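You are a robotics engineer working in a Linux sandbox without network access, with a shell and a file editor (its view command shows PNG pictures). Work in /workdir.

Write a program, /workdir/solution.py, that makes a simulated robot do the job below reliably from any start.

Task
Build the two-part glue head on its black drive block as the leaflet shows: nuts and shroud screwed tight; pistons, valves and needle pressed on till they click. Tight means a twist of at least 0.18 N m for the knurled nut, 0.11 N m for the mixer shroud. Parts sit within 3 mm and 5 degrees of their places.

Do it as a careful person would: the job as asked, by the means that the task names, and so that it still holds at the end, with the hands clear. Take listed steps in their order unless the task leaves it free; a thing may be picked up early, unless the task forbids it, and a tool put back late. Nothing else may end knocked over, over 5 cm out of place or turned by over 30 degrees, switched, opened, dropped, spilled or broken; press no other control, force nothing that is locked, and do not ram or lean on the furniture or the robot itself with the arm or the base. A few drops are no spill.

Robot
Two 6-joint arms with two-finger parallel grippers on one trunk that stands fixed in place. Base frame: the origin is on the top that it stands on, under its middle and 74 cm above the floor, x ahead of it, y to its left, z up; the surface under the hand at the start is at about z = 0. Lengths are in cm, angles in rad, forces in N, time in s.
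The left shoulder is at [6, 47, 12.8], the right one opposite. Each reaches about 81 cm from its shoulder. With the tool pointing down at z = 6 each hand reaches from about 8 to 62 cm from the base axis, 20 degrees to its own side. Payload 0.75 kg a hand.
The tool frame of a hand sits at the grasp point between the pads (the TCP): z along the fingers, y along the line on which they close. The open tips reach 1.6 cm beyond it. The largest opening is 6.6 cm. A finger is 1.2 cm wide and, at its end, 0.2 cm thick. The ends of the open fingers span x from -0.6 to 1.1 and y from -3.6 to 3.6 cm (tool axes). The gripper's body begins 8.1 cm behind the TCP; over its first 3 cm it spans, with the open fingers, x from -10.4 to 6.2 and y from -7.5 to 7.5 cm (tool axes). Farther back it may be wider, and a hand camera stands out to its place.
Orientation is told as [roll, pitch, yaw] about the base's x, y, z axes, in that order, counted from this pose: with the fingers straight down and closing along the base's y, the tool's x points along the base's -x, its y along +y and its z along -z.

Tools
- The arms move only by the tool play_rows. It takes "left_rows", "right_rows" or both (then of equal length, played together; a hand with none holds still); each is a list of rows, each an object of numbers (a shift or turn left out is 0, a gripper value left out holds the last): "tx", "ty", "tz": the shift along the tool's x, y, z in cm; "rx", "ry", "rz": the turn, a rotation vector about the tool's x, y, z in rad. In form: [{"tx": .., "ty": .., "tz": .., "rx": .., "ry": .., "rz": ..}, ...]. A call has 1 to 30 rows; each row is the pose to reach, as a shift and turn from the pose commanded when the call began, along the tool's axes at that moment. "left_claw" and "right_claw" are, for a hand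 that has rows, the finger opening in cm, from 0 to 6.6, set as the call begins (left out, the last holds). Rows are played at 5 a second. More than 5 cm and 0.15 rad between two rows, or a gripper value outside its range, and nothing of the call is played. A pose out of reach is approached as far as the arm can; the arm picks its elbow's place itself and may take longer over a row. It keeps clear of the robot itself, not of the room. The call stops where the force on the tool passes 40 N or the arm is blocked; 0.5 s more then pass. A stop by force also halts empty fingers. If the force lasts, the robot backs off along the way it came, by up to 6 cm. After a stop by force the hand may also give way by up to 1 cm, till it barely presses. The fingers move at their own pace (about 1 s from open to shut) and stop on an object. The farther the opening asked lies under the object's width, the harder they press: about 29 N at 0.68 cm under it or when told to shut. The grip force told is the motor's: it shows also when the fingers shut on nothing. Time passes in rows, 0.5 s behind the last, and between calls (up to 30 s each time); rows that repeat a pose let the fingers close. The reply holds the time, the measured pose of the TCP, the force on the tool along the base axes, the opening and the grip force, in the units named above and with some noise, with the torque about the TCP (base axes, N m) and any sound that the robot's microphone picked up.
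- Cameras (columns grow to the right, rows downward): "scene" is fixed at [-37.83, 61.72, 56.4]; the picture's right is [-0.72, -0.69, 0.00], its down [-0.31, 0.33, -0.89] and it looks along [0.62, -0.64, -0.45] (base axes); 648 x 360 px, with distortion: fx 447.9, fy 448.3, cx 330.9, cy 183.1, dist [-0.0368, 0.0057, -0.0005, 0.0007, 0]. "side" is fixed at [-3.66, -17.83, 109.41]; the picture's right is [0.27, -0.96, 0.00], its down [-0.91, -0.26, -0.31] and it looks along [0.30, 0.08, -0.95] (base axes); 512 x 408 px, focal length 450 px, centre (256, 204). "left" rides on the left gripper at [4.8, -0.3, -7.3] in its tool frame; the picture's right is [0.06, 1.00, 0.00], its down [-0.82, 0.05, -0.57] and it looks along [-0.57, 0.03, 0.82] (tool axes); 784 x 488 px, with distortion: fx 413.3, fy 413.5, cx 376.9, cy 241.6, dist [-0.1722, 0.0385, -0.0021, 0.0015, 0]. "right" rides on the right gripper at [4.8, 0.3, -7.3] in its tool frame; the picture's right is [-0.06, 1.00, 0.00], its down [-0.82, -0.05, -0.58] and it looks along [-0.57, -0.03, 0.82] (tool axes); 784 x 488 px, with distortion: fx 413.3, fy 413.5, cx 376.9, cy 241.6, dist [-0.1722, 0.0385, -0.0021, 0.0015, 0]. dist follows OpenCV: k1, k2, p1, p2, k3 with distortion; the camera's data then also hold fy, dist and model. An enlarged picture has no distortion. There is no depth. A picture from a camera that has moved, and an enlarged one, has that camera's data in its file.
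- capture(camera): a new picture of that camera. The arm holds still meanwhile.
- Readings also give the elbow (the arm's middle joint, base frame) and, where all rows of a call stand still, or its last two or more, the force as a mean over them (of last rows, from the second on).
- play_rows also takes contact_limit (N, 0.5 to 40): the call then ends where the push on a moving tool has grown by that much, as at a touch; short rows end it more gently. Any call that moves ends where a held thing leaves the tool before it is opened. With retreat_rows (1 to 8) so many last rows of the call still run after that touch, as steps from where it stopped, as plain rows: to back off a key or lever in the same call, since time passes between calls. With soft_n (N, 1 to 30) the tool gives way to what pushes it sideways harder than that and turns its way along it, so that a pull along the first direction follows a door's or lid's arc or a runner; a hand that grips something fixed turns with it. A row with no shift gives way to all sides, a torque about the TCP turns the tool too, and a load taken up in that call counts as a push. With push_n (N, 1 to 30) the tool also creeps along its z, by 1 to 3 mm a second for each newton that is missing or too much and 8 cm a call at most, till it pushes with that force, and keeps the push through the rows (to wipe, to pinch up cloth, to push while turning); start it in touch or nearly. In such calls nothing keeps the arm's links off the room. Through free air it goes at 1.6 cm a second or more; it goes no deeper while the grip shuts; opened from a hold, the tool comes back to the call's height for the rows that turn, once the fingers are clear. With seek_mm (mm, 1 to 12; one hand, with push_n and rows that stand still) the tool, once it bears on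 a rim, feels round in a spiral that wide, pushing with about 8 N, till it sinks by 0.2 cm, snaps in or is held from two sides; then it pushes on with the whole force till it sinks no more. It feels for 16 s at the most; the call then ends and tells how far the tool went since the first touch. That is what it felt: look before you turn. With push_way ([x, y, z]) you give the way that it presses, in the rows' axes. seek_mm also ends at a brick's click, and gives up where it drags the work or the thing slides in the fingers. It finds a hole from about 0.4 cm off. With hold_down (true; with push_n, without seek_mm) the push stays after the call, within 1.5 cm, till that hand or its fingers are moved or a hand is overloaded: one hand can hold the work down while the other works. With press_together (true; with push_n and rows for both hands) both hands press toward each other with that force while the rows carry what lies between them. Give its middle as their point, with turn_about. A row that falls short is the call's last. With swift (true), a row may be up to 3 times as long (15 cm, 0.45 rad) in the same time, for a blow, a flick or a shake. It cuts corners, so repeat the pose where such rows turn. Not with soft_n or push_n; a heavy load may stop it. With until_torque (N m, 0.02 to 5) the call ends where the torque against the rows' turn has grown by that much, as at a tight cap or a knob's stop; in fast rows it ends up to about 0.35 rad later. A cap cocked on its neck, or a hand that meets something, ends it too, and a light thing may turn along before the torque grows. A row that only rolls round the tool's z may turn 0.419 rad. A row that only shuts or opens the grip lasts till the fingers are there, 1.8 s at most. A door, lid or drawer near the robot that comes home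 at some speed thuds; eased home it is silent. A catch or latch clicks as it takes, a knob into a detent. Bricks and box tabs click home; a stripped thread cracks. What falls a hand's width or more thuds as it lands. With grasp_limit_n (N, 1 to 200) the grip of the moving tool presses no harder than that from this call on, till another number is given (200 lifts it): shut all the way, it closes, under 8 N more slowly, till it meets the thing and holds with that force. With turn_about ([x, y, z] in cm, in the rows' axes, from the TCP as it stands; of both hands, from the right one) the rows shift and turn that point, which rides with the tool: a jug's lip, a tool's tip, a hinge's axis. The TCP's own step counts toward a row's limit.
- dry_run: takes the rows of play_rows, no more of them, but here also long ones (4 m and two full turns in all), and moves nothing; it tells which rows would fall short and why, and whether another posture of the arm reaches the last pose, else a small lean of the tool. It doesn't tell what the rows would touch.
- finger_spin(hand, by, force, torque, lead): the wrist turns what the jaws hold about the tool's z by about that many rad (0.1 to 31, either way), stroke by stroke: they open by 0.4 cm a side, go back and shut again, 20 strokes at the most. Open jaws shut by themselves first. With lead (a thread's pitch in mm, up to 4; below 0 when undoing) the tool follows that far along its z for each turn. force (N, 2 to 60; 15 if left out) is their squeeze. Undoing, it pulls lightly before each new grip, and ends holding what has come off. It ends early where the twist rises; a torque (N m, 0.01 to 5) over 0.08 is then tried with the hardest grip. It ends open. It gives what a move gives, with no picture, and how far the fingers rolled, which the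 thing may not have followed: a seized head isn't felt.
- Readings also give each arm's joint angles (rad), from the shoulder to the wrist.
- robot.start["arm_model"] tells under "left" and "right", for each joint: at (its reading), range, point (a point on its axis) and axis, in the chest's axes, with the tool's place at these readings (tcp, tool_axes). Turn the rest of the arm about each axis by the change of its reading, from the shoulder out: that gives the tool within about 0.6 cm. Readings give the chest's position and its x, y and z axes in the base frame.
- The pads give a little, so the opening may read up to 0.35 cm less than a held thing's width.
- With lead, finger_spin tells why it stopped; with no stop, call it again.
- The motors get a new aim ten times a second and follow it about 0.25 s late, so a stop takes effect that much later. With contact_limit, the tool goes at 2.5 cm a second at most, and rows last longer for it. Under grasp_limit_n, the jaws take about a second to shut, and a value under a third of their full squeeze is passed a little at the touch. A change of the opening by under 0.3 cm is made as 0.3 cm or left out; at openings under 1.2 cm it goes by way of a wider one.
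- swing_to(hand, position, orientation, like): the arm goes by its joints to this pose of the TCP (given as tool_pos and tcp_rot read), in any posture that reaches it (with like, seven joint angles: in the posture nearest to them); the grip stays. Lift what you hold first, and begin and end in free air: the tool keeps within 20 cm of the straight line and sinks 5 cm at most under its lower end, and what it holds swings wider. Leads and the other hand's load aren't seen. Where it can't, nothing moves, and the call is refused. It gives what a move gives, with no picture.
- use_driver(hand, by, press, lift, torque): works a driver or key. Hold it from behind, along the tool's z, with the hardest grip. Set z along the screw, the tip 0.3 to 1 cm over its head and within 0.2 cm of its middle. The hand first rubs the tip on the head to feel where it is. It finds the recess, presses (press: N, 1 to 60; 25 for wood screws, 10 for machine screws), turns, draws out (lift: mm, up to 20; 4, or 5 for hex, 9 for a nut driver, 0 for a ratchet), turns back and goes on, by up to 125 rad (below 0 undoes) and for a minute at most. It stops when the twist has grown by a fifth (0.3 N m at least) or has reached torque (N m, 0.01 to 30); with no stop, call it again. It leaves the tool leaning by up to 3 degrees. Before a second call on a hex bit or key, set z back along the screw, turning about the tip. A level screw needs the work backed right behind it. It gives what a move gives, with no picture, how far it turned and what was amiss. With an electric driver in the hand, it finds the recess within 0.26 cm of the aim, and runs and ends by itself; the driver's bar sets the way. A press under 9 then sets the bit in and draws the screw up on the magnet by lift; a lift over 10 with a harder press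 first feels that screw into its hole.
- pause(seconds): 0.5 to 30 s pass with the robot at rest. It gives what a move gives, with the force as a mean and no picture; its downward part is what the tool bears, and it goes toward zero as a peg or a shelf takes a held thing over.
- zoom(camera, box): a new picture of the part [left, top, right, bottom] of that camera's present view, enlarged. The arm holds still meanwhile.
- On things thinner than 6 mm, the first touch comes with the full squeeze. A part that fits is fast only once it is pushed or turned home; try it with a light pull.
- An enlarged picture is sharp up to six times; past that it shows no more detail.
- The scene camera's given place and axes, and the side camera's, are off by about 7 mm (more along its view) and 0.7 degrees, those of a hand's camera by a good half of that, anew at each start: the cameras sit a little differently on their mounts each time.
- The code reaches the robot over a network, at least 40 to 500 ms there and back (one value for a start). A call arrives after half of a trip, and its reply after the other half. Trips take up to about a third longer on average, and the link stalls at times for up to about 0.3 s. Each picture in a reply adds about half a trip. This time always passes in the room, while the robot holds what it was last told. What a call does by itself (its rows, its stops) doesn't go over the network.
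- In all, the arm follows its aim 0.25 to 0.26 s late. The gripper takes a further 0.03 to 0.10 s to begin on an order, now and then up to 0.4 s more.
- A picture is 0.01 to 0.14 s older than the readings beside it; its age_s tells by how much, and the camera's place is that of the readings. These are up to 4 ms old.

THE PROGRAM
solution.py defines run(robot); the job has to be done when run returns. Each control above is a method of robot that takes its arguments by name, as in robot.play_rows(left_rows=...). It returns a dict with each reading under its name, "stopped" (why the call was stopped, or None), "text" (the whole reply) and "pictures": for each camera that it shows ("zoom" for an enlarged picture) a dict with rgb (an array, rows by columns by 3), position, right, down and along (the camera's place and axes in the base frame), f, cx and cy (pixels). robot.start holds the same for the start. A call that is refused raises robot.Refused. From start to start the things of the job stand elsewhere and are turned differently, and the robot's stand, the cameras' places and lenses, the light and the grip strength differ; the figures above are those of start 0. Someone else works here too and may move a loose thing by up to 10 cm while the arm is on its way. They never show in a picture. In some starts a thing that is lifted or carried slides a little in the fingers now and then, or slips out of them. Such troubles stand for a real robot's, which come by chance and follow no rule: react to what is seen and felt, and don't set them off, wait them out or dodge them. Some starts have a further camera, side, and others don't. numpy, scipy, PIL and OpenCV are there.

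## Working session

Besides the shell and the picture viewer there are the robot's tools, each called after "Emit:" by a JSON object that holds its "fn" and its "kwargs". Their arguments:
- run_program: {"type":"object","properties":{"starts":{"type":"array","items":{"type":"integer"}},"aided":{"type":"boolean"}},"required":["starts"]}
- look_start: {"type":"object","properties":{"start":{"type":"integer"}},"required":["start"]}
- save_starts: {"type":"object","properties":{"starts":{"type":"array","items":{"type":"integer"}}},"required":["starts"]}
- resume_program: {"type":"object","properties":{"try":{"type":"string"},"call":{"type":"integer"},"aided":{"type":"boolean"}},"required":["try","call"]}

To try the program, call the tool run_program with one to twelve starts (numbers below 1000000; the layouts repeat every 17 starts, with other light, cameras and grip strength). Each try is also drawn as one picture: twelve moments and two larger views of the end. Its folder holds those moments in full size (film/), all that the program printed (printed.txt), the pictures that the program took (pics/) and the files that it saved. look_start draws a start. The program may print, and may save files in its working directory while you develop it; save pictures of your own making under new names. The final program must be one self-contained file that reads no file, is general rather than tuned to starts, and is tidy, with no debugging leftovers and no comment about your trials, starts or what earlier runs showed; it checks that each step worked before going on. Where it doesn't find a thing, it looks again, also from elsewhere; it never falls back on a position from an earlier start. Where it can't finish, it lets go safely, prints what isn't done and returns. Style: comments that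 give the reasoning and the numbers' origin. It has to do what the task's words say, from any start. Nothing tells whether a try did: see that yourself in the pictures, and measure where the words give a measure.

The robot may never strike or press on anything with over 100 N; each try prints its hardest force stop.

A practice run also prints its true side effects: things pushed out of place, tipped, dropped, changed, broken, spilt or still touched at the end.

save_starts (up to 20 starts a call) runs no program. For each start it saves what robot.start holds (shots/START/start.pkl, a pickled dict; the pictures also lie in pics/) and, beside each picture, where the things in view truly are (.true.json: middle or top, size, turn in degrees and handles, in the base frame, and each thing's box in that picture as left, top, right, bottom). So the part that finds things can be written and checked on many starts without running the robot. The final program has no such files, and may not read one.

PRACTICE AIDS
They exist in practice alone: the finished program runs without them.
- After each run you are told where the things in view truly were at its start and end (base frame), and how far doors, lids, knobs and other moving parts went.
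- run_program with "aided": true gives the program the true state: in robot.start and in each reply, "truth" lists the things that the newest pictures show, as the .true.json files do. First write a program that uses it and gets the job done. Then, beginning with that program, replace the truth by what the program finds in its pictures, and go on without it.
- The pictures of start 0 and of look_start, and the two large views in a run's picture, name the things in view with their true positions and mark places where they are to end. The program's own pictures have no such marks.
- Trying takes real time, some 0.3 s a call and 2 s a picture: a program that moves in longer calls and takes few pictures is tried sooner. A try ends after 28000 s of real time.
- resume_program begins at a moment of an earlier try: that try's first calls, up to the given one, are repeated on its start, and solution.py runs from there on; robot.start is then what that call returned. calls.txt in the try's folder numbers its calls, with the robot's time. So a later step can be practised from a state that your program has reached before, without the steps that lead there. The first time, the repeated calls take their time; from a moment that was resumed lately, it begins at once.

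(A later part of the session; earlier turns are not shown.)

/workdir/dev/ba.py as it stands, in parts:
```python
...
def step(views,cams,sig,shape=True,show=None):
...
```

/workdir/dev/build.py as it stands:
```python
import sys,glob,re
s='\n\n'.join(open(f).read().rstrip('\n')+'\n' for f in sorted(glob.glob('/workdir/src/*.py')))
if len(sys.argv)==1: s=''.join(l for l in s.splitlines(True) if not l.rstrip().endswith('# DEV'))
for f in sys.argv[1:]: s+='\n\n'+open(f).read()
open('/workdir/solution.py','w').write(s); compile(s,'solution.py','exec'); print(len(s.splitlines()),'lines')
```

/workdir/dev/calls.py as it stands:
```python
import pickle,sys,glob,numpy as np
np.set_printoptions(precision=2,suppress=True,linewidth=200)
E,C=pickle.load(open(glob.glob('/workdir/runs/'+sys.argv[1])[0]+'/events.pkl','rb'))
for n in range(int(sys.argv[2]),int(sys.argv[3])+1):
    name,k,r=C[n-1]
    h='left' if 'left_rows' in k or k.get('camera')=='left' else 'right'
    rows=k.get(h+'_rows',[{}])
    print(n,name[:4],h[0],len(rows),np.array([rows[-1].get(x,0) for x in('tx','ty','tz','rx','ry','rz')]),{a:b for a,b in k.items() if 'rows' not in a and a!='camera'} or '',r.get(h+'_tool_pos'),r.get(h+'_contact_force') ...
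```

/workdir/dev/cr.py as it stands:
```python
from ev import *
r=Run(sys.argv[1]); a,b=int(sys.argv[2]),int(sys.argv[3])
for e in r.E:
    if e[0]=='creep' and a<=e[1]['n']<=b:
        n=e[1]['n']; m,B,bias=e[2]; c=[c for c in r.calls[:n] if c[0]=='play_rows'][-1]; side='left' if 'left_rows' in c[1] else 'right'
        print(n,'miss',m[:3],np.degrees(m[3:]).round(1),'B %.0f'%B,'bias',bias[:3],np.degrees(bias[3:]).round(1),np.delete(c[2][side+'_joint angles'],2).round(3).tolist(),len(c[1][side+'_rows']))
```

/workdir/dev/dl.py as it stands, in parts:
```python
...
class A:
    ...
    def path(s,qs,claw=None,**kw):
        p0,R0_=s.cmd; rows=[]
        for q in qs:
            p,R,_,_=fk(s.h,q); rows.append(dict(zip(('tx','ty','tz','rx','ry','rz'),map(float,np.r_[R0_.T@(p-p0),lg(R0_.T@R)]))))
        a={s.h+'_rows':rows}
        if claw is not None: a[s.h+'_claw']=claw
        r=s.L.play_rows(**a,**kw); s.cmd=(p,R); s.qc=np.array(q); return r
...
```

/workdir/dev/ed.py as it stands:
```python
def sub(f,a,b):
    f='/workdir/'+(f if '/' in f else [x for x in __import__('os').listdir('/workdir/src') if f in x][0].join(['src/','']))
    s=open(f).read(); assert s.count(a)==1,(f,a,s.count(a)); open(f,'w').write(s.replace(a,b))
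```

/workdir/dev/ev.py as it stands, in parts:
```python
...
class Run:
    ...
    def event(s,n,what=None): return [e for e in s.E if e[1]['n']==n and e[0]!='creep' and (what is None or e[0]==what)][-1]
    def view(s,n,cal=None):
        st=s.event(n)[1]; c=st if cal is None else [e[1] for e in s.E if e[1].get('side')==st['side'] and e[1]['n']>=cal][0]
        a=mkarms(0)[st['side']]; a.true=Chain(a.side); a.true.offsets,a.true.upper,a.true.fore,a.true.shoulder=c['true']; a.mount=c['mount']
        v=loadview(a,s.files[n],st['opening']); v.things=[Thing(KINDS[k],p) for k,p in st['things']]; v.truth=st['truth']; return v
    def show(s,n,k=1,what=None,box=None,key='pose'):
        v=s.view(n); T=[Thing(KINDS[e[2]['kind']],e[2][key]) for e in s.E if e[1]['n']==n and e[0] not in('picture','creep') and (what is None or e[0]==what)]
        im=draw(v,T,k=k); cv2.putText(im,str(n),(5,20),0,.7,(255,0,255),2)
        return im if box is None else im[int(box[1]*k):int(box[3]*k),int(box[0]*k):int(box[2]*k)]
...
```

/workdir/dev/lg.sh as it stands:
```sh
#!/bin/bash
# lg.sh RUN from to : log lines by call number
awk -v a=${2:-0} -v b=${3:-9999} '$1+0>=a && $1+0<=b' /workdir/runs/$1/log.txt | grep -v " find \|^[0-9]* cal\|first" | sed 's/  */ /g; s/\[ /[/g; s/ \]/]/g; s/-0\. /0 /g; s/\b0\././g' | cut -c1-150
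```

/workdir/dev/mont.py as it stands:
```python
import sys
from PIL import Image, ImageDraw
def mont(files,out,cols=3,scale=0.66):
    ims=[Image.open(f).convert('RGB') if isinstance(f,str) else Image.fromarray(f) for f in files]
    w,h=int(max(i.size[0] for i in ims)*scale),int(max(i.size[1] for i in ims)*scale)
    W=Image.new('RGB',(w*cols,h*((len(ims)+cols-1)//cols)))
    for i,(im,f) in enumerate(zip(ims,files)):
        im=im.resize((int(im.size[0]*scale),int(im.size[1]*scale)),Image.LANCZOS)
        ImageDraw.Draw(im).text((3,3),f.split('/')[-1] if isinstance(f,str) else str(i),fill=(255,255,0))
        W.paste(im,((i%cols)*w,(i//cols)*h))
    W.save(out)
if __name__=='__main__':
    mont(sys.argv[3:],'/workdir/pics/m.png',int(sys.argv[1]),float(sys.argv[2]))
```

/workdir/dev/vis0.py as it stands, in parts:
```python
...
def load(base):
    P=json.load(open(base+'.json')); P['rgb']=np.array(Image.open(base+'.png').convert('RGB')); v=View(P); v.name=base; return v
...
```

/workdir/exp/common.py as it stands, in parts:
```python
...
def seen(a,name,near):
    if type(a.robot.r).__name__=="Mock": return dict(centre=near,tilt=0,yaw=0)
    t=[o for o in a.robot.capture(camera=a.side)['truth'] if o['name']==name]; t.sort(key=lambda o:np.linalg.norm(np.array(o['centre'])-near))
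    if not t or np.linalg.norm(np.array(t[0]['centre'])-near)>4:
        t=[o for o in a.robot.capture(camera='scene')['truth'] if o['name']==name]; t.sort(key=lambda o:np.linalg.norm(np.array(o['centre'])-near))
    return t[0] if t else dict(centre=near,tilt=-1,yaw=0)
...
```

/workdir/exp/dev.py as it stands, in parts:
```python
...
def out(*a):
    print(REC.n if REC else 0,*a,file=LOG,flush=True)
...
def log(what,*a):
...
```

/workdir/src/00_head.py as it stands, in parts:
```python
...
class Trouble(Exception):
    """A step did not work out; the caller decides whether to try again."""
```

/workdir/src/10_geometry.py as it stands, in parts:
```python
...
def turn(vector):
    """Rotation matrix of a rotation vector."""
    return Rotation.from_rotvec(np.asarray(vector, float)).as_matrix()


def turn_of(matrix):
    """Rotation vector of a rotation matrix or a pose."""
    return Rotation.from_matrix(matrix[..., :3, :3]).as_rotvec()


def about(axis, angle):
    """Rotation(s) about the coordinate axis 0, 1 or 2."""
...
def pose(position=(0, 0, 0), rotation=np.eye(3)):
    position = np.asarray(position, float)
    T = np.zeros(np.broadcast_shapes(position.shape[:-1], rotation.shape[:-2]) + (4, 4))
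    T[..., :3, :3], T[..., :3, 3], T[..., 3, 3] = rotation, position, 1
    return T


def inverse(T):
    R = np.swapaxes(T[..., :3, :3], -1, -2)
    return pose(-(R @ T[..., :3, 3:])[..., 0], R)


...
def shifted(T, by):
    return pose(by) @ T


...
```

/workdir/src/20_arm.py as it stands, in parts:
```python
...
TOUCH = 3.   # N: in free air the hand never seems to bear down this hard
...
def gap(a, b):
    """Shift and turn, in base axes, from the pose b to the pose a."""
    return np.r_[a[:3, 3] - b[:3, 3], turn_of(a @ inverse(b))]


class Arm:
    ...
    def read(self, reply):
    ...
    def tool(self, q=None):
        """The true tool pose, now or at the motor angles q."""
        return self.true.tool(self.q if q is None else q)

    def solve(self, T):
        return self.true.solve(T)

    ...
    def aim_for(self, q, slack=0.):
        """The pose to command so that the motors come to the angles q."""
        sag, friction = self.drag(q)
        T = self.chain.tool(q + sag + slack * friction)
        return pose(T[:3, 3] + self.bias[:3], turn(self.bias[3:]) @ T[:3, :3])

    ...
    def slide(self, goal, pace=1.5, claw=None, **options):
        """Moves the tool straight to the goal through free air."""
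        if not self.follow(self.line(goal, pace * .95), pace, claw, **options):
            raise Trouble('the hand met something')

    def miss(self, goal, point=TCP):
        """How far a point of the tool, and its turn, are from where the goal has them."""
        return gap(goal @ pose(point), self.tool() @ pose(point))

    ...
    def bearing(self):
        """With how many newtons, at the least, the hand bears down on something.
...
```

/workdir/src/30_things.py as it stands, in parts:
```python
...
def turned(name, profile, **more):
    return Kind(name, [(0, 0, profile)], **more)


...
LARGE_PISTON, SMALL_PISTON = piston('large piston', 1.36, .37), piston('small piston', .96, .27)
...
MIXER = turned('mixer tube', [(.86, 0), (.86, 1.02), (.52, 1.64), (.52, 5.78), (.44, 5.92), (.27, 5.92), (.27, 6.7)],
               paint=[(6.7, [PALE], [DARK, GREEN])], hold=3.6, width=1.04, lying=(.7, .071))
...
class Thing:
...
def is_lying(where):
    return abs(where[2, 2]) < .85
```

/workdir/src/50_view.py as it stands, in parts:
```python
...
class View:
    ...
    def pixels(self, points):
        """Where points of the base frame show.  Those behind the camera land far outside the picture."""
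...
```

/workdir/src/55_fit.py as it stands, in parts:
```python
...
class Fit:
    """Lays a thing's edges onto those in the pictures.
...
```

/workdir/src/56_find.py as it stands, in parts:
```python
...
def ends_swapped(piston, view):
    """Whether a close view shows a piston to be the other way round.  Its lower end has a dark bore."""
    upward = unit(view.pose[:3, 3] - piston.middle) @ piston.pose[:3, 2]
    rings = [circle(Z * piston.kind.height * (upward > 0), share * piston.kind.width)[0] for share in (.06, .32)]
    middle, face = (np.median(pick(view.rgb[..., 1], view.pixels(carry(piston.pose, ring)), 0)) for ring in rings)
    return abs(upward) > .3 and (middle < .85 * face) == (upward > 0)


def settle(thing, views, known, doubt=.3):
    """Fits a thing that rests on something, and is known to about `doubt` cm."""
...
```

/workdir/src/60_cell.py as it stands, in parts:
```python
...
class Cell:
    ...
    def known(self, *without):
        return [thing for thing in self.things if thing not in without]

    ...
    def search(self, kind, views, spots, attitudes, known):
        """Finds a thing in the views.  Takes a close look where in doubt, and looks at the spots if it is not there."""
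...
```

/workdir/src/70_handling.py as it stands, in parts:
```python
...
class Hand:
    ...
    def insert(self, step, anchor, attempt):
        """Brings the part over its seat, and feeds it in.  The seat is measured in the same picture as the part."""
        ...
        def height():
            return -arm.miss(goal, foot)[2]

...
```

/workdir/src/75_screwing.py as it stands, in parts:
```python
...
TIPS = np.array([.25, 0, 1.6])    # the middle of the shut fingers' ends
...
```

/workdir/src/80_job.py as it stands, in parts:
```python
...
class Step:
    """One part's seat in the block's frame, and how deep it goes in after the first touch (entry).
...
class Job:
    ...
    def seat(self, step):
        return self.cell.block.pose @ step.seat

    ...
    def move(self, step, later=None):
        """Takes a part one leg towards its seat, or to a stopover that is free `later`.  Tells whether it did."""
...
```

View /tmp/a.png

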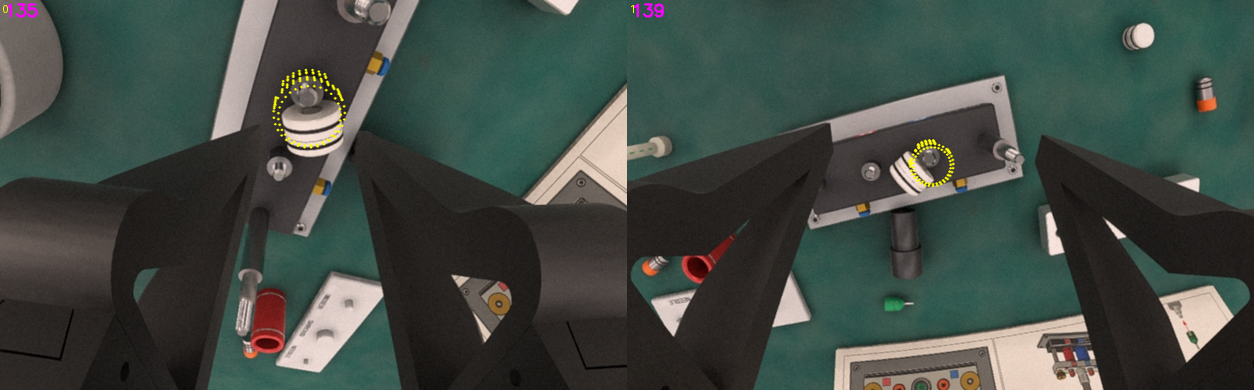

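```bash
cd /workdir; cat dev/ed.py; cat > /tmp/e1.py <<'EOF'
import sys; sys.path.insert(0,'/workdir/dev')
from ed import sub
sub('20_arm','''def gap(a, b):
    """Shift and turn, in base axes, from the pose b to the pose a."""
    return np.r_[a[:3, 3] - b[:3, 3], turn_of(a @ inverse(b))]
''','''def gap(a, b):
    """Shift and turn, in base axes, from the pose b to the pose a."""
    return np.r_[a[:3, 3] - b[:3, 3], turn_of(a @ inverse(b))]


def plus(T, way):
    """The pose T after such a shift and turn."""
    return pose(T[:3, 3] + way[..., :3], turn(way[..., 3:]) @ T[:3, :3])
''')
sub('20_arm','''        self.slack = np.zeros(6)     # where each joint stands in its friction band, -1 to 1
        self.bias = np.zeros(6)      # lead of the commanded pose that the model doesn't explain
''','')
sub('20_arm','''        self.read(robot.start)
        self.aim = self.aim_for(self.q)   # the commanded pose, to which rows are relative
''','''        self.read(robot.start)
        self.rebase()

    def rebase(self):
        """Guesses the commanded pose, which rows start from but no reading tells: at first, and after a stop."""
        self.slack = np.zeros(6)     # where each joint stands in its friction band, -1 to 1
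        self.bias = np.zeros(6)      # lead of the commanded pose that the model doesn't explain
        self.aim = self.aim_for(self.q)
        self.checks = 0              # how many long moves have bettered the guess
''')
sub('20_arm','''    def rebase(self):
        """After a stop the robot commands the pose that it measures."""
        self.slack, self.bias = np.zeros(6), np.zeros(6)
        self.aim = self.chain.tool(self.q)

''','')
sub('20_arm','''        T = self.chain.tool(q + sag + slack * friction)
        return pose(T[:3, 3] + self.bias[:3], turn(self.bias[3:]) @ T[:3, :3])
''','''        return plus(self.chain.tool(q + sag + slack * friction), self.bias)
''')
sub('20_arm','np.array([1.6, 3 + 11 * abs(moment[1]), 6.5, 3.2, 3.6, 1.8])','np.array([2, 3.3 + 11 * abs(moment[1]), 6.5, 3.4, 3.6, 3])')
sub('20_arm','''            rows += [pose(last[:3, 3] + step[:3] * k / count, turn(step[3:] * k / count) @ last[:3, :3])
                     for k in range(1, count + 1)]
''','''            rows += [plus(last, step * k / count) for k in range(1, count + 1)]
''')
sub('20_arm','''        The aim leads each joint by its sag and friction.  In free air, what is then left between
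        aim and reading is kept as the bias for the next move.
        """
        aims, slack, q = [], self.slack, self.q
''','''        The aim leads each joint by its sag and friction.  What is then left between aim and reading
        in free air is kept as a bias for moves nearby; what is left on average, the guess was off by.
        """
        far = np.linalg.norm(gap(self.tool(postures[-1]), self.tool())[:3]) > 8
        if far:
            self.bias = np.zeros(6)
        aims, slack, q = [], self.slack, self.q
''')
sub('20_arm','''        if free and self.bearing() < TOUCH:
            self.bias += gap(self.aim, self.aim_for(self.q, slack))
''','''        if free and self.bearing() < TOUCH:
            if far:
                self.checks += 1
                self.aim = plus(self.aim, gap(self.aim_for(self.q, slack), self.aim) * max(1 / (self.checks + .5), .2))
            self.bias += gap(self.aim, self.aim_for(self.q, slack))
''')
sub('20_arm','''        postures = self.solve(pose(T[:3, 3] + share * way[:3], turn(share * way[3:]) @ T[:3, :3]))
''','''        postures = self.solve(plus(T, share * way))
''')
sub('20_arm','''        way = gap(aim, self.aim)
        return [pose(self.aim[:3, 3] + way[:3] * k / rows, turn(way[3:] * k / rows) @ self.aim[:3, :3])
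                for k in range(1, rows + 1)]
''','''        return [plus(self.aim, gap(aim, self.aim) * k / rows) for k in range(1, rows + 1)]
''')
sub('20_arm','''        if miss[2] > -.9 and np.hypot(*miss[:2]) > .3:
            self.slide(shifted(goal, 1.3 * Z))
        if self.miss(goal, point)[2] < -.9:   # this sets all joints going the way of the descent
            self.slide(shifted(goal, .6 * Z))
''','''        if np.hypot(*miss[:2]) > .35:
            self.slide(shifted(goal, Z * max(-miss[2] - .4, 1.3)))
        drop = -self.miss(goal, point)[2]
        if drop > .45:   # this sets all joints going the way of the descent
            self.slide(shifted(goal, Z * min(drop - .35, .6)))
''')
sub('20_arm','''            if attempt or self.miss(goal, point)[2] > .2:
                self.slide(shifted(goal, 1.3 * Z))
''','''            drop = -self.miss(goal, point)[2]
            if attempt or drop < -.2:
                self.slide(shifted(goal, Z * max(drop + .9, 1.3)))
''')
sub('70_handling','''        if np.hypot(*arm.miss(tool)[:2]) > .6:
            arm.slide(shifted(tool, Z * plan.lift))
''','')
# which way up
sub('56_find','''def likeness(''','''def examine(part, view, known):
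    """Fits a resting part in a close view, which may show it to be the other way round than it seemed from afar."""
    def over(where):
        return where @ pose(Z * part.kind.height, about(0, np.pi))

    fit = settle(part, [view], known, .25)
    if part.kind in (LARGE_PISTON, SMALL_PISTON):
        if ends_swapped(Thing(part.kind, fit.pose), view):
            log('FLIPPED')  # DEV
            fit.pose = over(fit.pose)
    elif part.kind.flips and not is_lying(part.pose):
        other = settle(Thing(part.kind, over(part.pose)), [view], known, .25)
        if other.quality > fit.quality + .08:
            log('FLIPPED', fit.quality, other.quality)  # DEV
            return other
    return fit


def likeness(''')
sub('70_handling','''        fit = settle(part, [view], cell.known(part), .25)
''','''        fit = examine(part, view, cell.known(part))
''')
sub('70_handling','''        if part.kind in (LARGE_PISTON, SMALL_PISTON) and ends_swapped(Thing(part.kind, fit.pose), view):
            log('FLIPPED')  # DEV
            fit.pose = fit.pose @ pose(Z * part.kind.height, about(0, np.pi))
''','')
sub('75_screwing','''    # Edges and colour together come to over 1 where the part is, and to under 0.8 on a bare seat.
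''','''    # On a bare seat up to a third of its edges seem to be there, and up to 0.7 of its colour.
''')
sub('75_screwing','fit.quality + fit.colour > .9','fit.quality > .5 or fit.quality + fit.colour > 1.08')
sub('80_job','''    flat_top: whether it can be pushed home from above.  rest: how high it sits before it is screwed
    down by so many turns, with the pads at the height turn_at, to this torque.
    """

    def __init__(self, kind, y, z, entry, clicks=False, flat_top=False, rest=0., turns=0., turn_at=0., torque=0.):
        self.kind, self.seat, self.entry, self.clicks, self.flat_top = kind, pose([0, y, z]), entry, clicks, flat_top
''','''    stays: from this height down it stands by itself, and can be pushed home from above.
    rest: how high it sits before it is screwed down by so many turns, with the pads at the height
    turn_at, to this torque.
    """

    def __init__(self, kind, y, z, entry, clicks=False, stays=0., rest=0., turns=0., turn_at=0., torque=0.):
        self.kind, self.seat, self.entry, self.clicks, self.stays = kind, pose([0, y, z]), entry, clicks, stays
''')
sub('80_job','4.6, 1., True, True), Step(SMALL_PISTON, -2.1, 4.6, 1., True, True)','4.6, 1., True, .3), Step(SMALL_PISTON, -2.1, 4.6, 1., True, .3)')
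sub('80_job','9.2, 1.2, True, True)','9.2, 1.2, True, .65)')
sub('80_job','step.flat_top','step.stays')
sub('70_handling','or step.flat_top and arm.bearing()','or step.stays and arm.bearing()')
sub('70_handling','''        # What hasn't clicked may stay, if it is well in its hole and can be pushed from above.
        if not arm.clicked and (height() > step.rest + (.65 if step.flat_top else .3)
                                or step.clicks and not step.flat_top):
            raise Trouble('it did not go home')
''','''        if not (arm.clicked or (step.stays and height() < step.stays if step.clicks else height() < step.rest + .3)):
            raise Trouble('it did not go home')
''')
sub('75_screwing','''        if arm.clicked or np.hypot(*arm.miss(tool, TIPS)[:2]) > .45:
''','''        if arm.clicked or arm.bearing() > 27 or np.hypot(*arm.miss(tool, TIPS)[:2]) > .45:
''')
EOF
python3 /tmp/e1.py; dev/lg.sh 031_start30 455 520 | head -50
```

```text
def sub(f,a,b):
    f='/workdir/'+(f if '/' in f else [x for x in __import__('os').listdir('/workdir/src') if f in x][0].join(['src/','']))
    s=open(f).read(); assert s.count(a)==1,(f,a,s.count(a)); open(f,'w').write(s.replace(a,b))
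455 twist 37.99 tw .27 [-.01 .04 .14] 2.42
456 twist 37.99 tw .30 [. .04 .14] 2.42
457 twist 37.99 tw .28 [-.01 .04 .14] 2.42
458 twist 37.99 tw .32 [.01 .03 .14] 2.44
461 DONE knurled nut 755.9
461 PLAN check valve [28. 14.99 .73] left lean 35 cost 8.4 (2.0 .3) ('stand', array([23.5, 30.]))
464 before q .58 a 61 [-.11 -.01 .04] [0 .3 .] err [.11 -.09 -.03] tilt 88/88 
470 gripped 1.34 [-.08 -.06 -.16] B -1
473 in hand q .65 a 45 [.04 . -.03] [-.1 -.5 -.1] err [.11 -.15 -.04] tilt 1/1 
479 PLAN check valve [23.5 30. 1.4] left lean 0 cost 1.1 (.3 .8) seat
481 before q .57 a 56 [-.19 .1 .04] [. . .] err [. -.12 -.06] tilt 0/0 
486 gripped 1.37 [-.09 .06 .03] B 1
489 in hand q .63 a 77 [-.16 .01 -.04] [-.7 .1 -.] err [.02 0 -.19] tilt 2/2 
489 anchor q .42 a 90 [.01 -.04 .13] [. -.1 .] err [.01 -.04 -.2] tilt 0/0 
491 entry [.11 -.03 1.05] [.6 .3] B 1 1.37 
492 entry [.11 -.03 1.01] [.7 .4] B 2 1.37 
493 down [.08 -.02 .94] [-.4 -.3] B -6 1.37 
494 shove [.08 .17 .63] [.4 -.2] B 8 1.37 
495 press 9 [.07 .19 .59] [.5 -.2] B 11 1.37 
496 press 12 [.08 .16 .48] [.7 -.2] B 16 1.37 
502 seated q .63 a 44 [0 .03 .36] [-2. -1.1 .] err [-.03 -.02 .06] tilt 2/4 c .61
513 TROUBLE Trouble('it did not click')
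515 seated q .63 a 45 [-.03 .02 .31] [-2.5 -1. .] err [-.06 -.02 .01] tilt 3/5 c .64
520 push 7 [.02 .02 -.2] [-.2 .1] B 10 .0 
```

```bash
cd /workdir; python3 dev/cr.py 031_start30 502 520 | cut -c1-110; dev/lg.sh 031_start30 520 570 | cut -c1-120
```

```text
504 miss [-0.28 -0.12 -0.63] [-0.4  0.   0.1] B -1 bias [ 0.14 -0.39 -0.9 ] [-1.1  0.7 -0.9] [1.183, 0.569, 1.
505 miss [-0.15  0.12 -0.15] [ 0.3 -0.2  0.2] B -1 bias [-0.01 -0.28 -0.71] [-1.   0.6 -0.7] [1.185, 0.569, 1.
506 miss [-0.05  0.11  0.05] [ 0.3 -0.1  0. ] B 0 bias [-0.05 -0.17 -0.6 ] [-0.9  0.6 -0.7] [1.187, 0.567, 1.0
507 miss [-0.05  0.11  0.05] [ 0.3 -0.1 -0. ] B 0 bias [-0.1  -0.06 -0.6 ] [-0.6  0.5 -0.7] [1.187, 0.567, 1.0
508 miss [-0.05  0.11  0.04] [ 0.3 -0.1 -0. ] B -0 bias [-0.15  0.05 -0.62] [-0.4  0.4 -0.7] [1.187, 0.567, 1.
509 miss [-0.05  0.07  0.04] [ 0.2 -0.1 -0. ] B 0 bias [-0.19  0.11 -0.62] [-0.3  0.4 -0.7] [1.187, 0.567, 1.0
510 miss [-0.05  0.07  0.04] [ 0.2 -0.1 -0. ] B 1 bias [-0.24  0.18 -0.62] [-0.2  0.4 -0.7] [1.187, 0.567, 1.0
517 miss [-0.07  0.02 -0.85] [-0.3  0.3  0.1] B 1 bias [ 0.18 -0.05 -1.07] [-1.1  0.8 -0.8] [1.189, 0.559, 1.0
518 miss [ 0.01 -0.01 -0.32] [-0.1 -0.2 -0.2] B 1 bias [ 0.19 -0.06 -1.03] [-1.3  0.6 -1.1] [1.189, 0.565, 1.0
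519 miss [-0.04 -0.01 -0.06] [ 0.2 -0.1 -0.1] B -1 bias [ 0.14 -0.08 -0.96] [-1.1  0.6 -1.1] [1.189, 0.571, 1.
520 push 7 [.02 .02 -.2] [-.2 .1] B 10 .0 
521 push 10 [-.03 -.04 -.29] [-.3 .2] B 14 .0 
522 push 13 [-.06 -.05 -.31] [-.2 .2] B 18 .0 
523 push 16 [-.09 -.05 -.38] [-.5 .3] B 23 .0 
524 push 19 [-.09 -.03 -.4] [-.4 .3] B 28 .0 
525 push 22 [-.1 -.02 -.41] [-.6 .4] B 31 .0 
526 push 25 [-.11 -.01 -.41] [-.8 .4] B 35 .0 
527 ! stopped in row 3 (right hand): the force on the tool passed its limit at 43 N (the readings are from after the
527 push 28 [-.16 .01 -.35] [-.8 .3] B -1 .0 
529 TROUBLE Trouble('it did not click')
529 PLAN check valve [24.75 .03 11.] right lean 0 cost 2.1 (1.0 1.1) seat
531 before q .53 a 46 [-.14 .11 .03] [0 0 .] err [-.04 .02 -.07] tilt 0/5 
535 gripped 1.37 [.06 .03 .05] B 1
538 in hand q .65 a 72 [.04 -.01 -.04] [.4 1.4 -.] err [.02 .02 -.08] tilt 1/1 
538 anchor q .38 a 105 [.04 -.02 .07] [.2 -.2 .1] err [-.01 -.01 -.15] tilt 0/0 
547 entry [-.11 -.03 1.36] [.5 .1] B -10 1.37 
548 entry [.18 -.03 1.39] [.6 -.6] B -6 1.37 
549 down [. .02 .8] [.5 .2] B 5 1.37 
550 press 9 [.02 -.01 .47] [.1 .3] B 10 1.37 
551 ! heard: snap
551 press 12 [.03 . .03] [-.3 .5] B 12 1.37 CLICK
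554 DONE check valve 878.2
554 PLAN check valve [9.69 -14.89 .65] right lean -134 * cost 18.8 (1.7 1.2) ('lay', array([24.3 , -25.79]))
556 before q .63 a 74 [-.05 .06 .04] [. .4 -4.9] err [.05 -.02 -.01] tilt 88/88 
562 gripped 1.25 [-.03 -.05 .07] B -1
566 in hand q .61 a 77 [.07 -.02 .11] [.1 -.3 .1] err [-.02 .23 -.11] tilt 88/88 
```

```bash
cd /workdir; python3 dev/calls.py 031_start30 509 513 | cut -c1-150; python3 dev/cr.py 031_start30 538 549 | sed 's/  */ /g' | cut -c1-150; cat > dev/crs.py <<'EOF'
from ev import *
import collections
N=collections.Counter(); F=[]
for d in sorted(sum((glob.glob('/workdir/runs/'+p) for p in sys.argv[1].split()),[])):
    E,calls=pickle.load(open(d+'/events.pkl','rb')); seq=[]
    for e in E+[('creep',dict(n=1e9),(np.zeros(6),0,0))]:
        if e[0]!='creep': continue
        if seq and e[1]['n']!=seq[-1][0]+1:
            N[len(seq)]+=1; F.append([np.hypot(*seq[0][1][:2]),np.hypot(*seq[-1][1][:2]),-seq[0][1][2],-seq[-1][1][2]]); seq=[]
        seq.append((e[1]['n'],e[2][0]))
print(sorted(N.items())); print(np.percentile(F,[1,10,50,90,99],axis=0).round(2))
import re
v=[]
for f in sum((glob.glob('/workdir/runs/'+p+'/log.txt') for p in sys.argv[1].split()),[]):
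    prev=False
    for l in open(f):
        m=re.search(r'entry \[(.*?)\]',l)
        if m and not prev: v.append(np.hypot(*map(float,m.group(1).split()[:2])))
        prev=bool(m)
print('entry',len(v),np.percentile(v,[50,75,90,97]).round(2))
EOF
python3 dev/crs.py '031_*'
```

```text
509 play r 2 [-0.08  0.11 -0.   -0.   -0.    0.  ]  [25.02, -0.58, 14.16] [2.9, 1.3, 4.5] 0.0  
510 play r 2 [-0.04  0.09 -0.   -0.   -0.    0.  ]  [25.02, -0.58, 14.16] [-1.4, -6.7, 1.6] 0.0  
511 play r 2 [-0.04  0.09 -0.   -0.   -0.    0.  ]  [24.65, -0.19, 14.14] [2.0, 5.1, 7.6] 0.0  
512 play r 2 [ 0.   -0.12 -0.88  0.   -0.02  0.  ]  [24.61, -0.2, 14.17] [1.0, 1.6, -2.9] 0.0  
513 play r 2 [ 0.03  0.04 -2.54 -0.    0.01  0.  ]  [24.53, -0.25, 17.2] [-5.3, -11.6, -5.3] 0.0  
539 miss [ 0.11 -0.08 -0.15] [ 0.6 -0.4 0.2] B -10 bias [-0.07 -0.19 -0.97] [-1.1 0.2 0. ] [1.185, 0.559, 1.045, 0.0, 1.58, -0.449] 1
540 miss [-0.07 -0.11 -0.01] [0.3 0. 0.2] B -10 bias [-0.14 -0.3 -0.91] [-1.2 0.4 0.2] [1.185, 0.557, 1.054, -0.005, 1.566, -0.449] 2
541 miss [-0.02 0.12 0.02] [ 0.1 -0. -0.2] B -9 bias [-0.15 -0.17 -0.86] [-1.3 0.5 -0. ] [1.183, 0.545, 1.077, -0.003, 1.555, -0.459] 2
542 miss [ 0.04 0.09 -0. ] [ 0. -0.2 0.2] B -8 bias [-0.12 -0.08 -0.87] [-1.1 0.3 0.2] [1.183, 0.543, 1.077, 0.0, 1.553, -0.452] 2
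543 miss [-0.08 0.05 0.03] [-0.2 0.2 0.1] B -9 bias [-0.2 -0.04 -0.83] [-1.2 0.5 0.3] [1.183, 0.541, 1.082, -0.005, 1.545, -0.454] 2
544 miss [ 0.11 -0.09 0.07] [-0.4 0.2 -0.2] B -10 bias [-0.08 -0.12 -0.78] [-1.2 0.5 0.1] [1.187, 0.541, 1.084, -0.003, 1.541, -0.454] 2
545 miss [ 0.09 -0.03 0.03] [-0.5 -0.2 -0.1] B -9 bias [-0.01 -0.15 -0.78] [-1.3 0.2 0. ] [1.183, 0.539, 1.084, 0.003, 1.543, -0.457] 2
[(1, 6), (2, 21), (3, 149), (4, 95), (5, 48), (6, 31), (7, 92), (10, 1)]
[[ 0.01  0.01 -0.17 -0.47]
 [ 0.05  0.02  0.27 -0.22]
 [ 0.13  0.05  0.58  0.02]
 [ 0.25  0.12  0.8   0.14]
 [ 0.44  0.4   1.28  0.53]]
entry 121 [0.07 0.11 0.17 0.31]
```

```bash
cd /workdir; for f in runs/031_*/log.txt; do awk -v f=$f '/PLAN/{k=$3; ln=$(NF-5)" "$(NF-4)" "$NF; if ($4=="tube") {m=1; match($0,/lean -?[0-9]+/); L=substr($0,RSTART,RLENGTH)} else m=0} m&&/in hand|anchor|TROUBLE|trouble|down|press/{ print substr(f,15,2),L,$0}' $f; done | sed 's/  */ /g; s/\[ /[/g; s/ \]/]/g; s/-0\. /0 /g; s/\b0\././g' | cut -c1-130
```

```text
22 lean 0 458 in hand q .45 a 78 [-.07 . .04] [.2 -.1 .] err [-.01 -.02 -.17] tilt 0/0 
22 lean 0 458 anchor q .50 a 111 [.01 .02 -.17] [0 -.1 .3] err [-.02 .08 .07] tilt 0/0 
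22 lean 0 464 down [-.03 -.12 .18] [.2 .1] B 1 .87 
22 lean 0 465 press 7 [-.01 -.1 -.29] [.5 .1] B 8 .9 
23 lean 0 442 in hand q .36 a 82 [-.17 . -.12] [. -1. -.] err [.06 .03 -.14] tilt 1/0 
23 lean 0 442 anchor q .52 a 99 [-.03 .04 -.05] [. .1 -.2] err [.03 -.02 -.01] tilt 0/0 
23 lean 0 453 down [.11 .15 .63] [.2 -.1] B -7 .9 
23 lean 0 454 press 7 [0 .02 -.01] [-.6 .2] B 0 .9 
25 lean 0 484 in hand q .41 a 78 [-.16 -.02 -.] [.9 -.6 .] err [-.01 -.05 -.15] tilt 1/1 
25 lean 0 484 anchor q .53 a 87 [.01 .01 -.09] [0 . -.1] err [-.02 -.03 .] tilt 0/0 
25 lean 0 492 down [.07 -.01 .3] [. -.5] B -11 .9 
25 lean 0 493 press 7 [.05 -.05 -.17] [-.4 -.3] B 3 .9 
26 lean 12 437 in hand q .38 a 54 [-.15 -.02 .31] [.5 -1. .1] err [.1 -.08 -.39] tilt 1/0 
26 lean 12 437 anchor q .53 a 79 [-.03 0 -.14] [0 -.1 .2] err [-.07 -.01 .05] tilt 0/0 
26 lean 12 444 down [-.13 .11 .74] [.5 .2] B -9 .9 
26 lean 12 446 press 7 [-.21 -.19 .45] [-.5 .4] B 9 .9 
26 lean 12 447 press 11 [-.14 -.08 .46] [-.6 .4] B 13 .9 
26 lean 12 448 press 15 [-.12 -.04 .45] [-.7 .6] B 16 .9 
26 lean 12 448 TROUBLE Trouble('it did not go home')
26 lean 12 452 in hand q .40 a 54 [-.06 .01 -.01] [.1 -1.5 .] err [.13 -.05 -.38] tilt 1/1 
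26 lean 12 452 anchor q .56 a 90 [-.02 -.03 -.01] [. . .1] err [-.03 .02 -.08] tilt 0/0 
26 lean 12 461 down [. .08 .59] [.4 .1] B 4 .9 
26 lean 12 462 press 7 [-.01 .05 .58] [.3 .2] B 9 .9 
26 lean 12 463 press 11 [-.03 -.02 .57] [.2 .2] B 12 .9 
26 lean 12 464 press 15 [-.04 -.03 .56] [.2 .2] B 17 .9 
26 lean 12 464 TROUBLE Trouble('it did not go home')
26 lean 12 468 in hand q .36 a 53 [-.15 -.07 .15] [.2 -1.2 .] err [.19 -.2 -.6] tilt 1/2 
26 lean 12 468 anchor q .55 a 114 [0 -.04 .08] [0 .1 -.] err [0 .02 -.16] tilt 0/0 
26 lean 12 475 down [.03 -.07 .43] [-.1 .] B -7 .9 
26 lean 12 476 press 7 [.14 -.22 -.43] [-1.1 .3] B 2 .9 
27 lean 0 437 in hand q .50 a 80 [-.02 .03 .08] [-.4 -.5 -.] err [-.01 .03 -.2] tilt 1/0 
27 lean 0 437 anchor q .44 a 96 [0 -.01 -.08] [. -.1 .2] err [-.03 .05 -.01] tilt 0/0 
27 lean 0 445 down [.05 -.03 .14] [.2 -.1] B 1 .9 
27 lean 0 446 press 7 [.04 -.01 -.18] [.5 -.1] B 9 .9 
29 lean 0 433 in hand q .40 a 78 [-.18 .01 .22] [-.1 .3 -.] err [.02 -.09 -.46] tilt 1/1 
29 lean 0 433 anchor q .50 a 113 [-.02 -.08 .07] [0 . .1] err [-.02 .01 -.18] tilt 0/0 
29 lean 0 440 down [0 -.09 .43] [-.3 -.1] B -2 .9 
29 lean 0 441 press 7 [-.02 . -.3] [.6 .2] B 7 .9 
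30 lean 0 624 in hand q .34 a 75 [.02 -.02 .13] [.6 -.6 .] err [.04 .03 -.12] tilt 1/1 
30 lean 0 624 anchor q .50 a 90 [.01 .08 -.19] [. . -.1] err [-.02 -.04 .12] tilt 0/0 
30 lean 0 635 down [.05 0 .39] [.1 -.] B -7 .9 
30 lean 0 636 press 7 [-.01 -.15 -.28] [-.7 .2] B 5 .9 
31 lean 12 483 in hand q .30 a 61 [-.17 -.01 .4] [.8 .9 .2] err [.09 .1 -.53] tilt 1/0 
31 lean 12 483 anchor q .56 a 85 [.01 .08 -.24] [-.1 .1 -.2] err [0 .03 .18] tilt 0/0 
31 lean 12 488 down [-.07 -.02 .27] [-.2 .1] B -6 .9 
31 lean 12 489 press 7 [.09 -.02 -.69] [-.9 .1] B 4 .9 
32 lean 0 513 in hand q .38 a 74 [.05 -.01 -.13] [.1 -.5 .] err [-.02 .05 -.16] tilt 1/0 
32 lean 0 513 anchor q .53 a 92 [.02 .02 -.04] [0 . -.] err [-.02 .02 -.03] tilt 0/0 
32 lean 0 524 down [-.03 -.04 .27] [-.1 .1] B -7 .9 
32 lean 0 525 press 7 [-.04 -.06 -.02] [.1 .2] B 9 .9 
```

```bash
cd /workdir; cat > /tmp/v.py <<'EOF'
import sys; sys.path.insert(0,'/workdir/dev')
from ev import *
ims=[]
for run,n in ('031_start31',483),('031_start26',468),('031_start29',433),('031_start32',513):
    r=Run(run); v=r.view(n); e=r.event(n,'in hand')[2]; c=v.pixels(Thing(MIXER,e['pose']).middle); box=(c[0]-70,max(c[1]-140,0),c[0]+70,max(c[1]-140,0)+280)
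    raw=cv2.resize(v.rgb,None,fx=2,fy=2)[int(box[1]*2):int(box[3]*2),int(box[0]*2):int(box[2]*2)]
    ims+=[raw,r.show(n,2,'in hand',box)]
ims=[cv2.resize(i,(280,560)) for i in ims]
mont(ims,'/tmp/a.png',4,1)
EOF
OMP_NUM_THREADS=1 python3 /tmp/v.py
```

```text
(no output)
```

View /tmp/a.png

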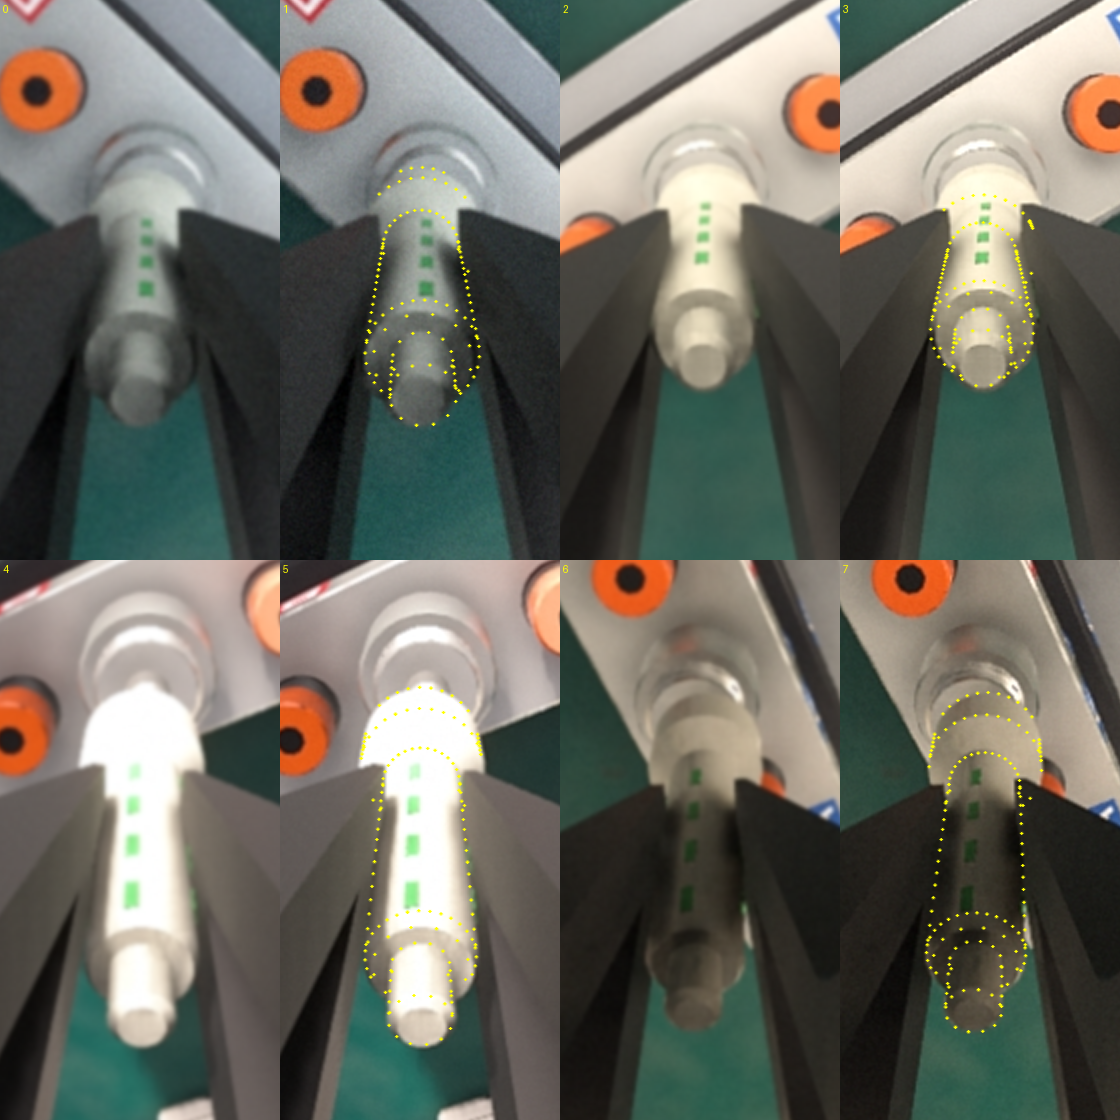

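```bash
cd /workdir; cat dev/inb.py | head -50; cat dev/sv.py | head -40
```

```text
from inh import *
H={'rig':([.2,.05,.2,.012,.015,.012],32),'tight':([.2,.05,.2,.02,.035,.02],32),'med':([.25,.05,.25,.03,.12,.03],48),'wide':([.5,.06,.7,.03,.3,.03],160),'far':([.5,.06,.7,.015,.02,.015],100)}
rows=[]
for r,e,first in cases(sys.argv[1:]):
    k=KINDS[e[2]['kind']]; v=r.view(e[1]['n']); R=e[2]['frame'][:3,:3]
    p,pt=truth_err(e[1],k,e[2]['prior'])
    if p is None or abs(pt)>90: continue
    row=dict(run=r.d[-11:],n=e[1]['n'],kind=k.name,first=first,lean=np.degrees(np.arccos(-R[2,2])),prior=(p@R,pt,0,np.zeros(6)))
    for h,(play,starts) in H.items():
        f=Fit(Thing(k,e[2]['prior']),[v],e[2]['frame'],play,starts=starts); a,t=truth_err(e[1],k,f.pose); row[h]=(a@R,t,f.quality,getattr(f,'motion',np.zeros(6)))
    rows.append(row)
pickle.dump(rows,open('inb.pkl','wb'))
for kind in sorted({r['kind'] for r in rows}):
    S=[r for r in rows if r['kind']==kind and r['first']]
    print(kind[:12].ljust(12),len(S),' | '.join('%s %.2f/%.2f %.1f/%.0f q%.2f'%(h,np.mean([np.linalg.norm(r[h][0]) for r in S]),np.max([np.linalg.norm(r[h][0]) for r in S]),np.mean([abs(r[h][1]) for r in S]),np.max([abs(r[h][1]) for r in S]),np.min([r[h][2] for r in S])) for h in ['prior',*H]))
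"""offline access to the survey pictures"""
import sys,glob,pickle,json,time; sys.path[:0]=['/workdir','/workdir/dev']; sys.dont_write_bytecode=True
from solution import *
from PIL import Image
from mont import mont
np.set_printoptions(precision=2,suppress=True,linewidth=200)
KINDS={k.name:k for k in(LARGE_PISTON,SMALL_PISTON,RESIN_BARREL,HARDENER_BARREL,MANIFOLD,NUT,VALVE,MIXER,SHROUD,NEEDLE,PEG_BOARD,LEAFLET)}
def mkarms(n):
    class R: start=pickle.load(open(f'/workdir/shots/{n%17}/start.pkl','rb'))
    return {h:Arm(R,h) for h in('left','right')}
def loadview(arm,f,opening=6.6):
    p=json.load(open(f[:-4]+'.json')); p['rgb']=np.array(Image.open(f).convert('RGB')); arm.opening=opening; v=View(arm,p); v.name=f; v.raw=p['rgb']; return v
def survey(n,run='023'):
    d=f'/workdir/runs/{run}_start{n}'; S=pickle.load(open(d+'/shots.pkl','rb')); A=mkarms(n); fs=[f for f in sorted(glob.glob(d+'/pics/*.png')) if '/000' not in f]; V=[]; T={}
    for (h,tag,p,truth,q),f in zip(S,fs):
        v=loadview(A[h],f); v.tag=tag; V.append(v)
        for o in truth or []: T[(o['name'],tuple(round(x) for x in o['centre']))]=o
    return A,V,list(T.values())
def draw(v,things,im=None,k=1,col=(255,255,0),others=()):
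    if im is None: im=cv2.resize(getattr(v,'raw',v.rgb),None,fx=k,fy=k,interpolation=cv2.INTER_CUBIC)
    eye=v.pose[:3,3]
    for t in things:
        P=carry(t.pose,t.kind.edges(carry(inverse(t.pose),eye))[0]); ok=v.shows(P)
        for o in list(things)+list(others): ok&=~o.kind.hides(carry(inverse(o.pose),eye),carry(inverse(o.pose),P))
        for x in v.pixels(P[ok]): cv2.circle(im,tuple(np.round((x*k+(k-1)/2)*8).astype(int)),8,col,-1,cv2.LINE_AA,3)
    return im
PAL=np.array([[0,90,90],[255,255,255],[40,40,40],[0,60,255],[220,0,0],[255,140,0],[255,255,0],[0,255,0],[130,100,130]],np.uint8)
def calibrated(n):
    A,V,T=survey(n); c,B=pickle.load(open(f'/workdir/dev/cal/{n}.pkl','rb'))
    for h,a in A.items(): a.true,a.mount=c[h]
    for v in V: v.place()
    return A,V,T,Thing(BLOCK,B)
def align(block):
    b=block.pose[:2,3]; N=np.array([min((14.5,19.5,24.5),key=lambda x:abs(x-b[0])),min((-8,-3,2,7),key=lambda y:abs(y-b[1])),0]); return block.pose@pose(-N)
def true_things(T,block=None):
    out=[]
    for o in T:
        if o['name'] in KINDS:
            k=KINDS[o['name']]; c=np.array(o['centre']); yaw=np.radians(o['yaw']); ly=o['tilt']>30 or k is LEAFLET
            P=resting(k,c[:2],yaw+np.pi if ly and k is not LEAFLET else yaw+np.pi/2,int(ly))
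```

```bash
cd /workdir; python3 dev/build.py exp/dev.py; cat dev/inh.py | head -30; cat > dev/prof.py <<'EOF'
from inh import *
C=[]
for d in sorted(glob.glob('/workdir/runs/031_*')+glob.glob('/workdir/runs/029_*')):
    if not os.path.exists(d+'/events.pkl'): continue
    r=Run(os.path.basename(d)); seen=set()
    for e in r.E:
        if e[0] in('in hand','before') and e[2]['kind']=='mixer tube' and e[0] not in seen and e[2]['quality']>.28:
            seen.add(e[0]); v=r.view(e[1]['n']); v.raw=None; C.append((e,v))
print(len(C))
def mk(p): return turned('mixer tube',[(p[0],0),(p[0],p[1]),(p[3],p[2]),(p[3],p[4]),(p[5],p[6]),(p[7],p[6]),(p[7],p[8])],hold=3.6)
def score(p):
    k=mk(p); out=[]
    for e,v in C:
        play=[.15,.05,.08,.02,.03,.02] if e[0]=='in hand' else e[2]['play']
        f=Fit(Thing(k,e[2]['prior']),[v],e[2]['frame'],play,starts=12); out.append(f.quality)
    return np.mean(out)
p=np.array([.86,1.02,1.64,.52,5.78,.44,5.92,.27,6.7]); best=score(p); print(best,flush=True)
for step in 1,.5:
    for i,d in enumerate([.03,.1,.1,.02,.08,.03,.08,.015,.08]):
        for s in 1,-1:
            gain=False
            while True:
                q=p.copy(); q[i]+=s*d*step; sc=score(q) if q[4]<q[6] and q[5]<q[3] else 0
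                if sc>best+.0005: best,p,gain=sc,q,True
                else: break
            if gain: break
    print(round(best,3),p.round(3).tolist(),flush=True)
EOF
cd dev; OMP_NUM_THREADS=1 timeout 570 python3 prof.py
```

```text
2084 lines
from ev import *
import re
def cases(pats):
    for pat in pats:
      for d in sorted(glob.glob('/workdir/runs/'+pat)):
        r=Run(os.path.basename(d)); last=None
        for e in r.E:
            if e[0]=='before': last=None
            if e[0]=='in hand':
                yield r,e,last is None; last=e
def truth_err(st,kind,where):
    B=[p for k,p in st['things'] if k=='drive block'][0]; b=B[:2,3]
    N=np.array([min((14.5,19.5,24.5),key=lambda x:abs(x-b[0])),min((-8,-3,2,7),key=lambda y:abs(y-b[1])),0]); A=B@pose(-N)
    t=[o for o in st['truth'] if o['name']==kind.name]
    if not t: return None,None
    m=Thing(kind,where).middle; o=min(t,key=lambda o:np.linalg.norm(carry(A,o['centre'])-m))
    return m-carry(A,o['centre'])+[0,0,.11],np.degrees(np.arccos(np.clip(where[2,2],-1,1)))-o['tilt']
if __name__=='__main__':
    for r,e,first in cases(sys.argv[1:]):
        k=KINDS[e[2]['kind']]; R=e[2]['frame'][:3,:3]
        (p,pt),(f,ft)=truth_err(e[1],k,e[2]['prior']),truth_err(e[1],k,e[2]['pose'])
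        if p is None or not first: continue
        if max(np.linalg.norm(p),np.linalg.norm(f))>.3 or max(abs(pt),abs(ft))>2.6:
            print(r.d[-11:],e[1]['n'],k.name[:12],'lean %.0f'%np.degrees(np.arccos(-R[2,2])),'prior',(p@R).round(1),'%.0f'%pt,'fit',(f@R).round(1),'%.0f'%ft,'q %.2f'%e[2]['quality'])
25
0.4730486336689008
0.489 [0.86, 1.12, 1.54, 0.52, 5.86, 0.47, 6.0, 0.27, 6.7]
0.496 [0.86, 1.12, 1.54, 0.52, 5.9, 0.47, 6.0, 0.278, 6.66]
```

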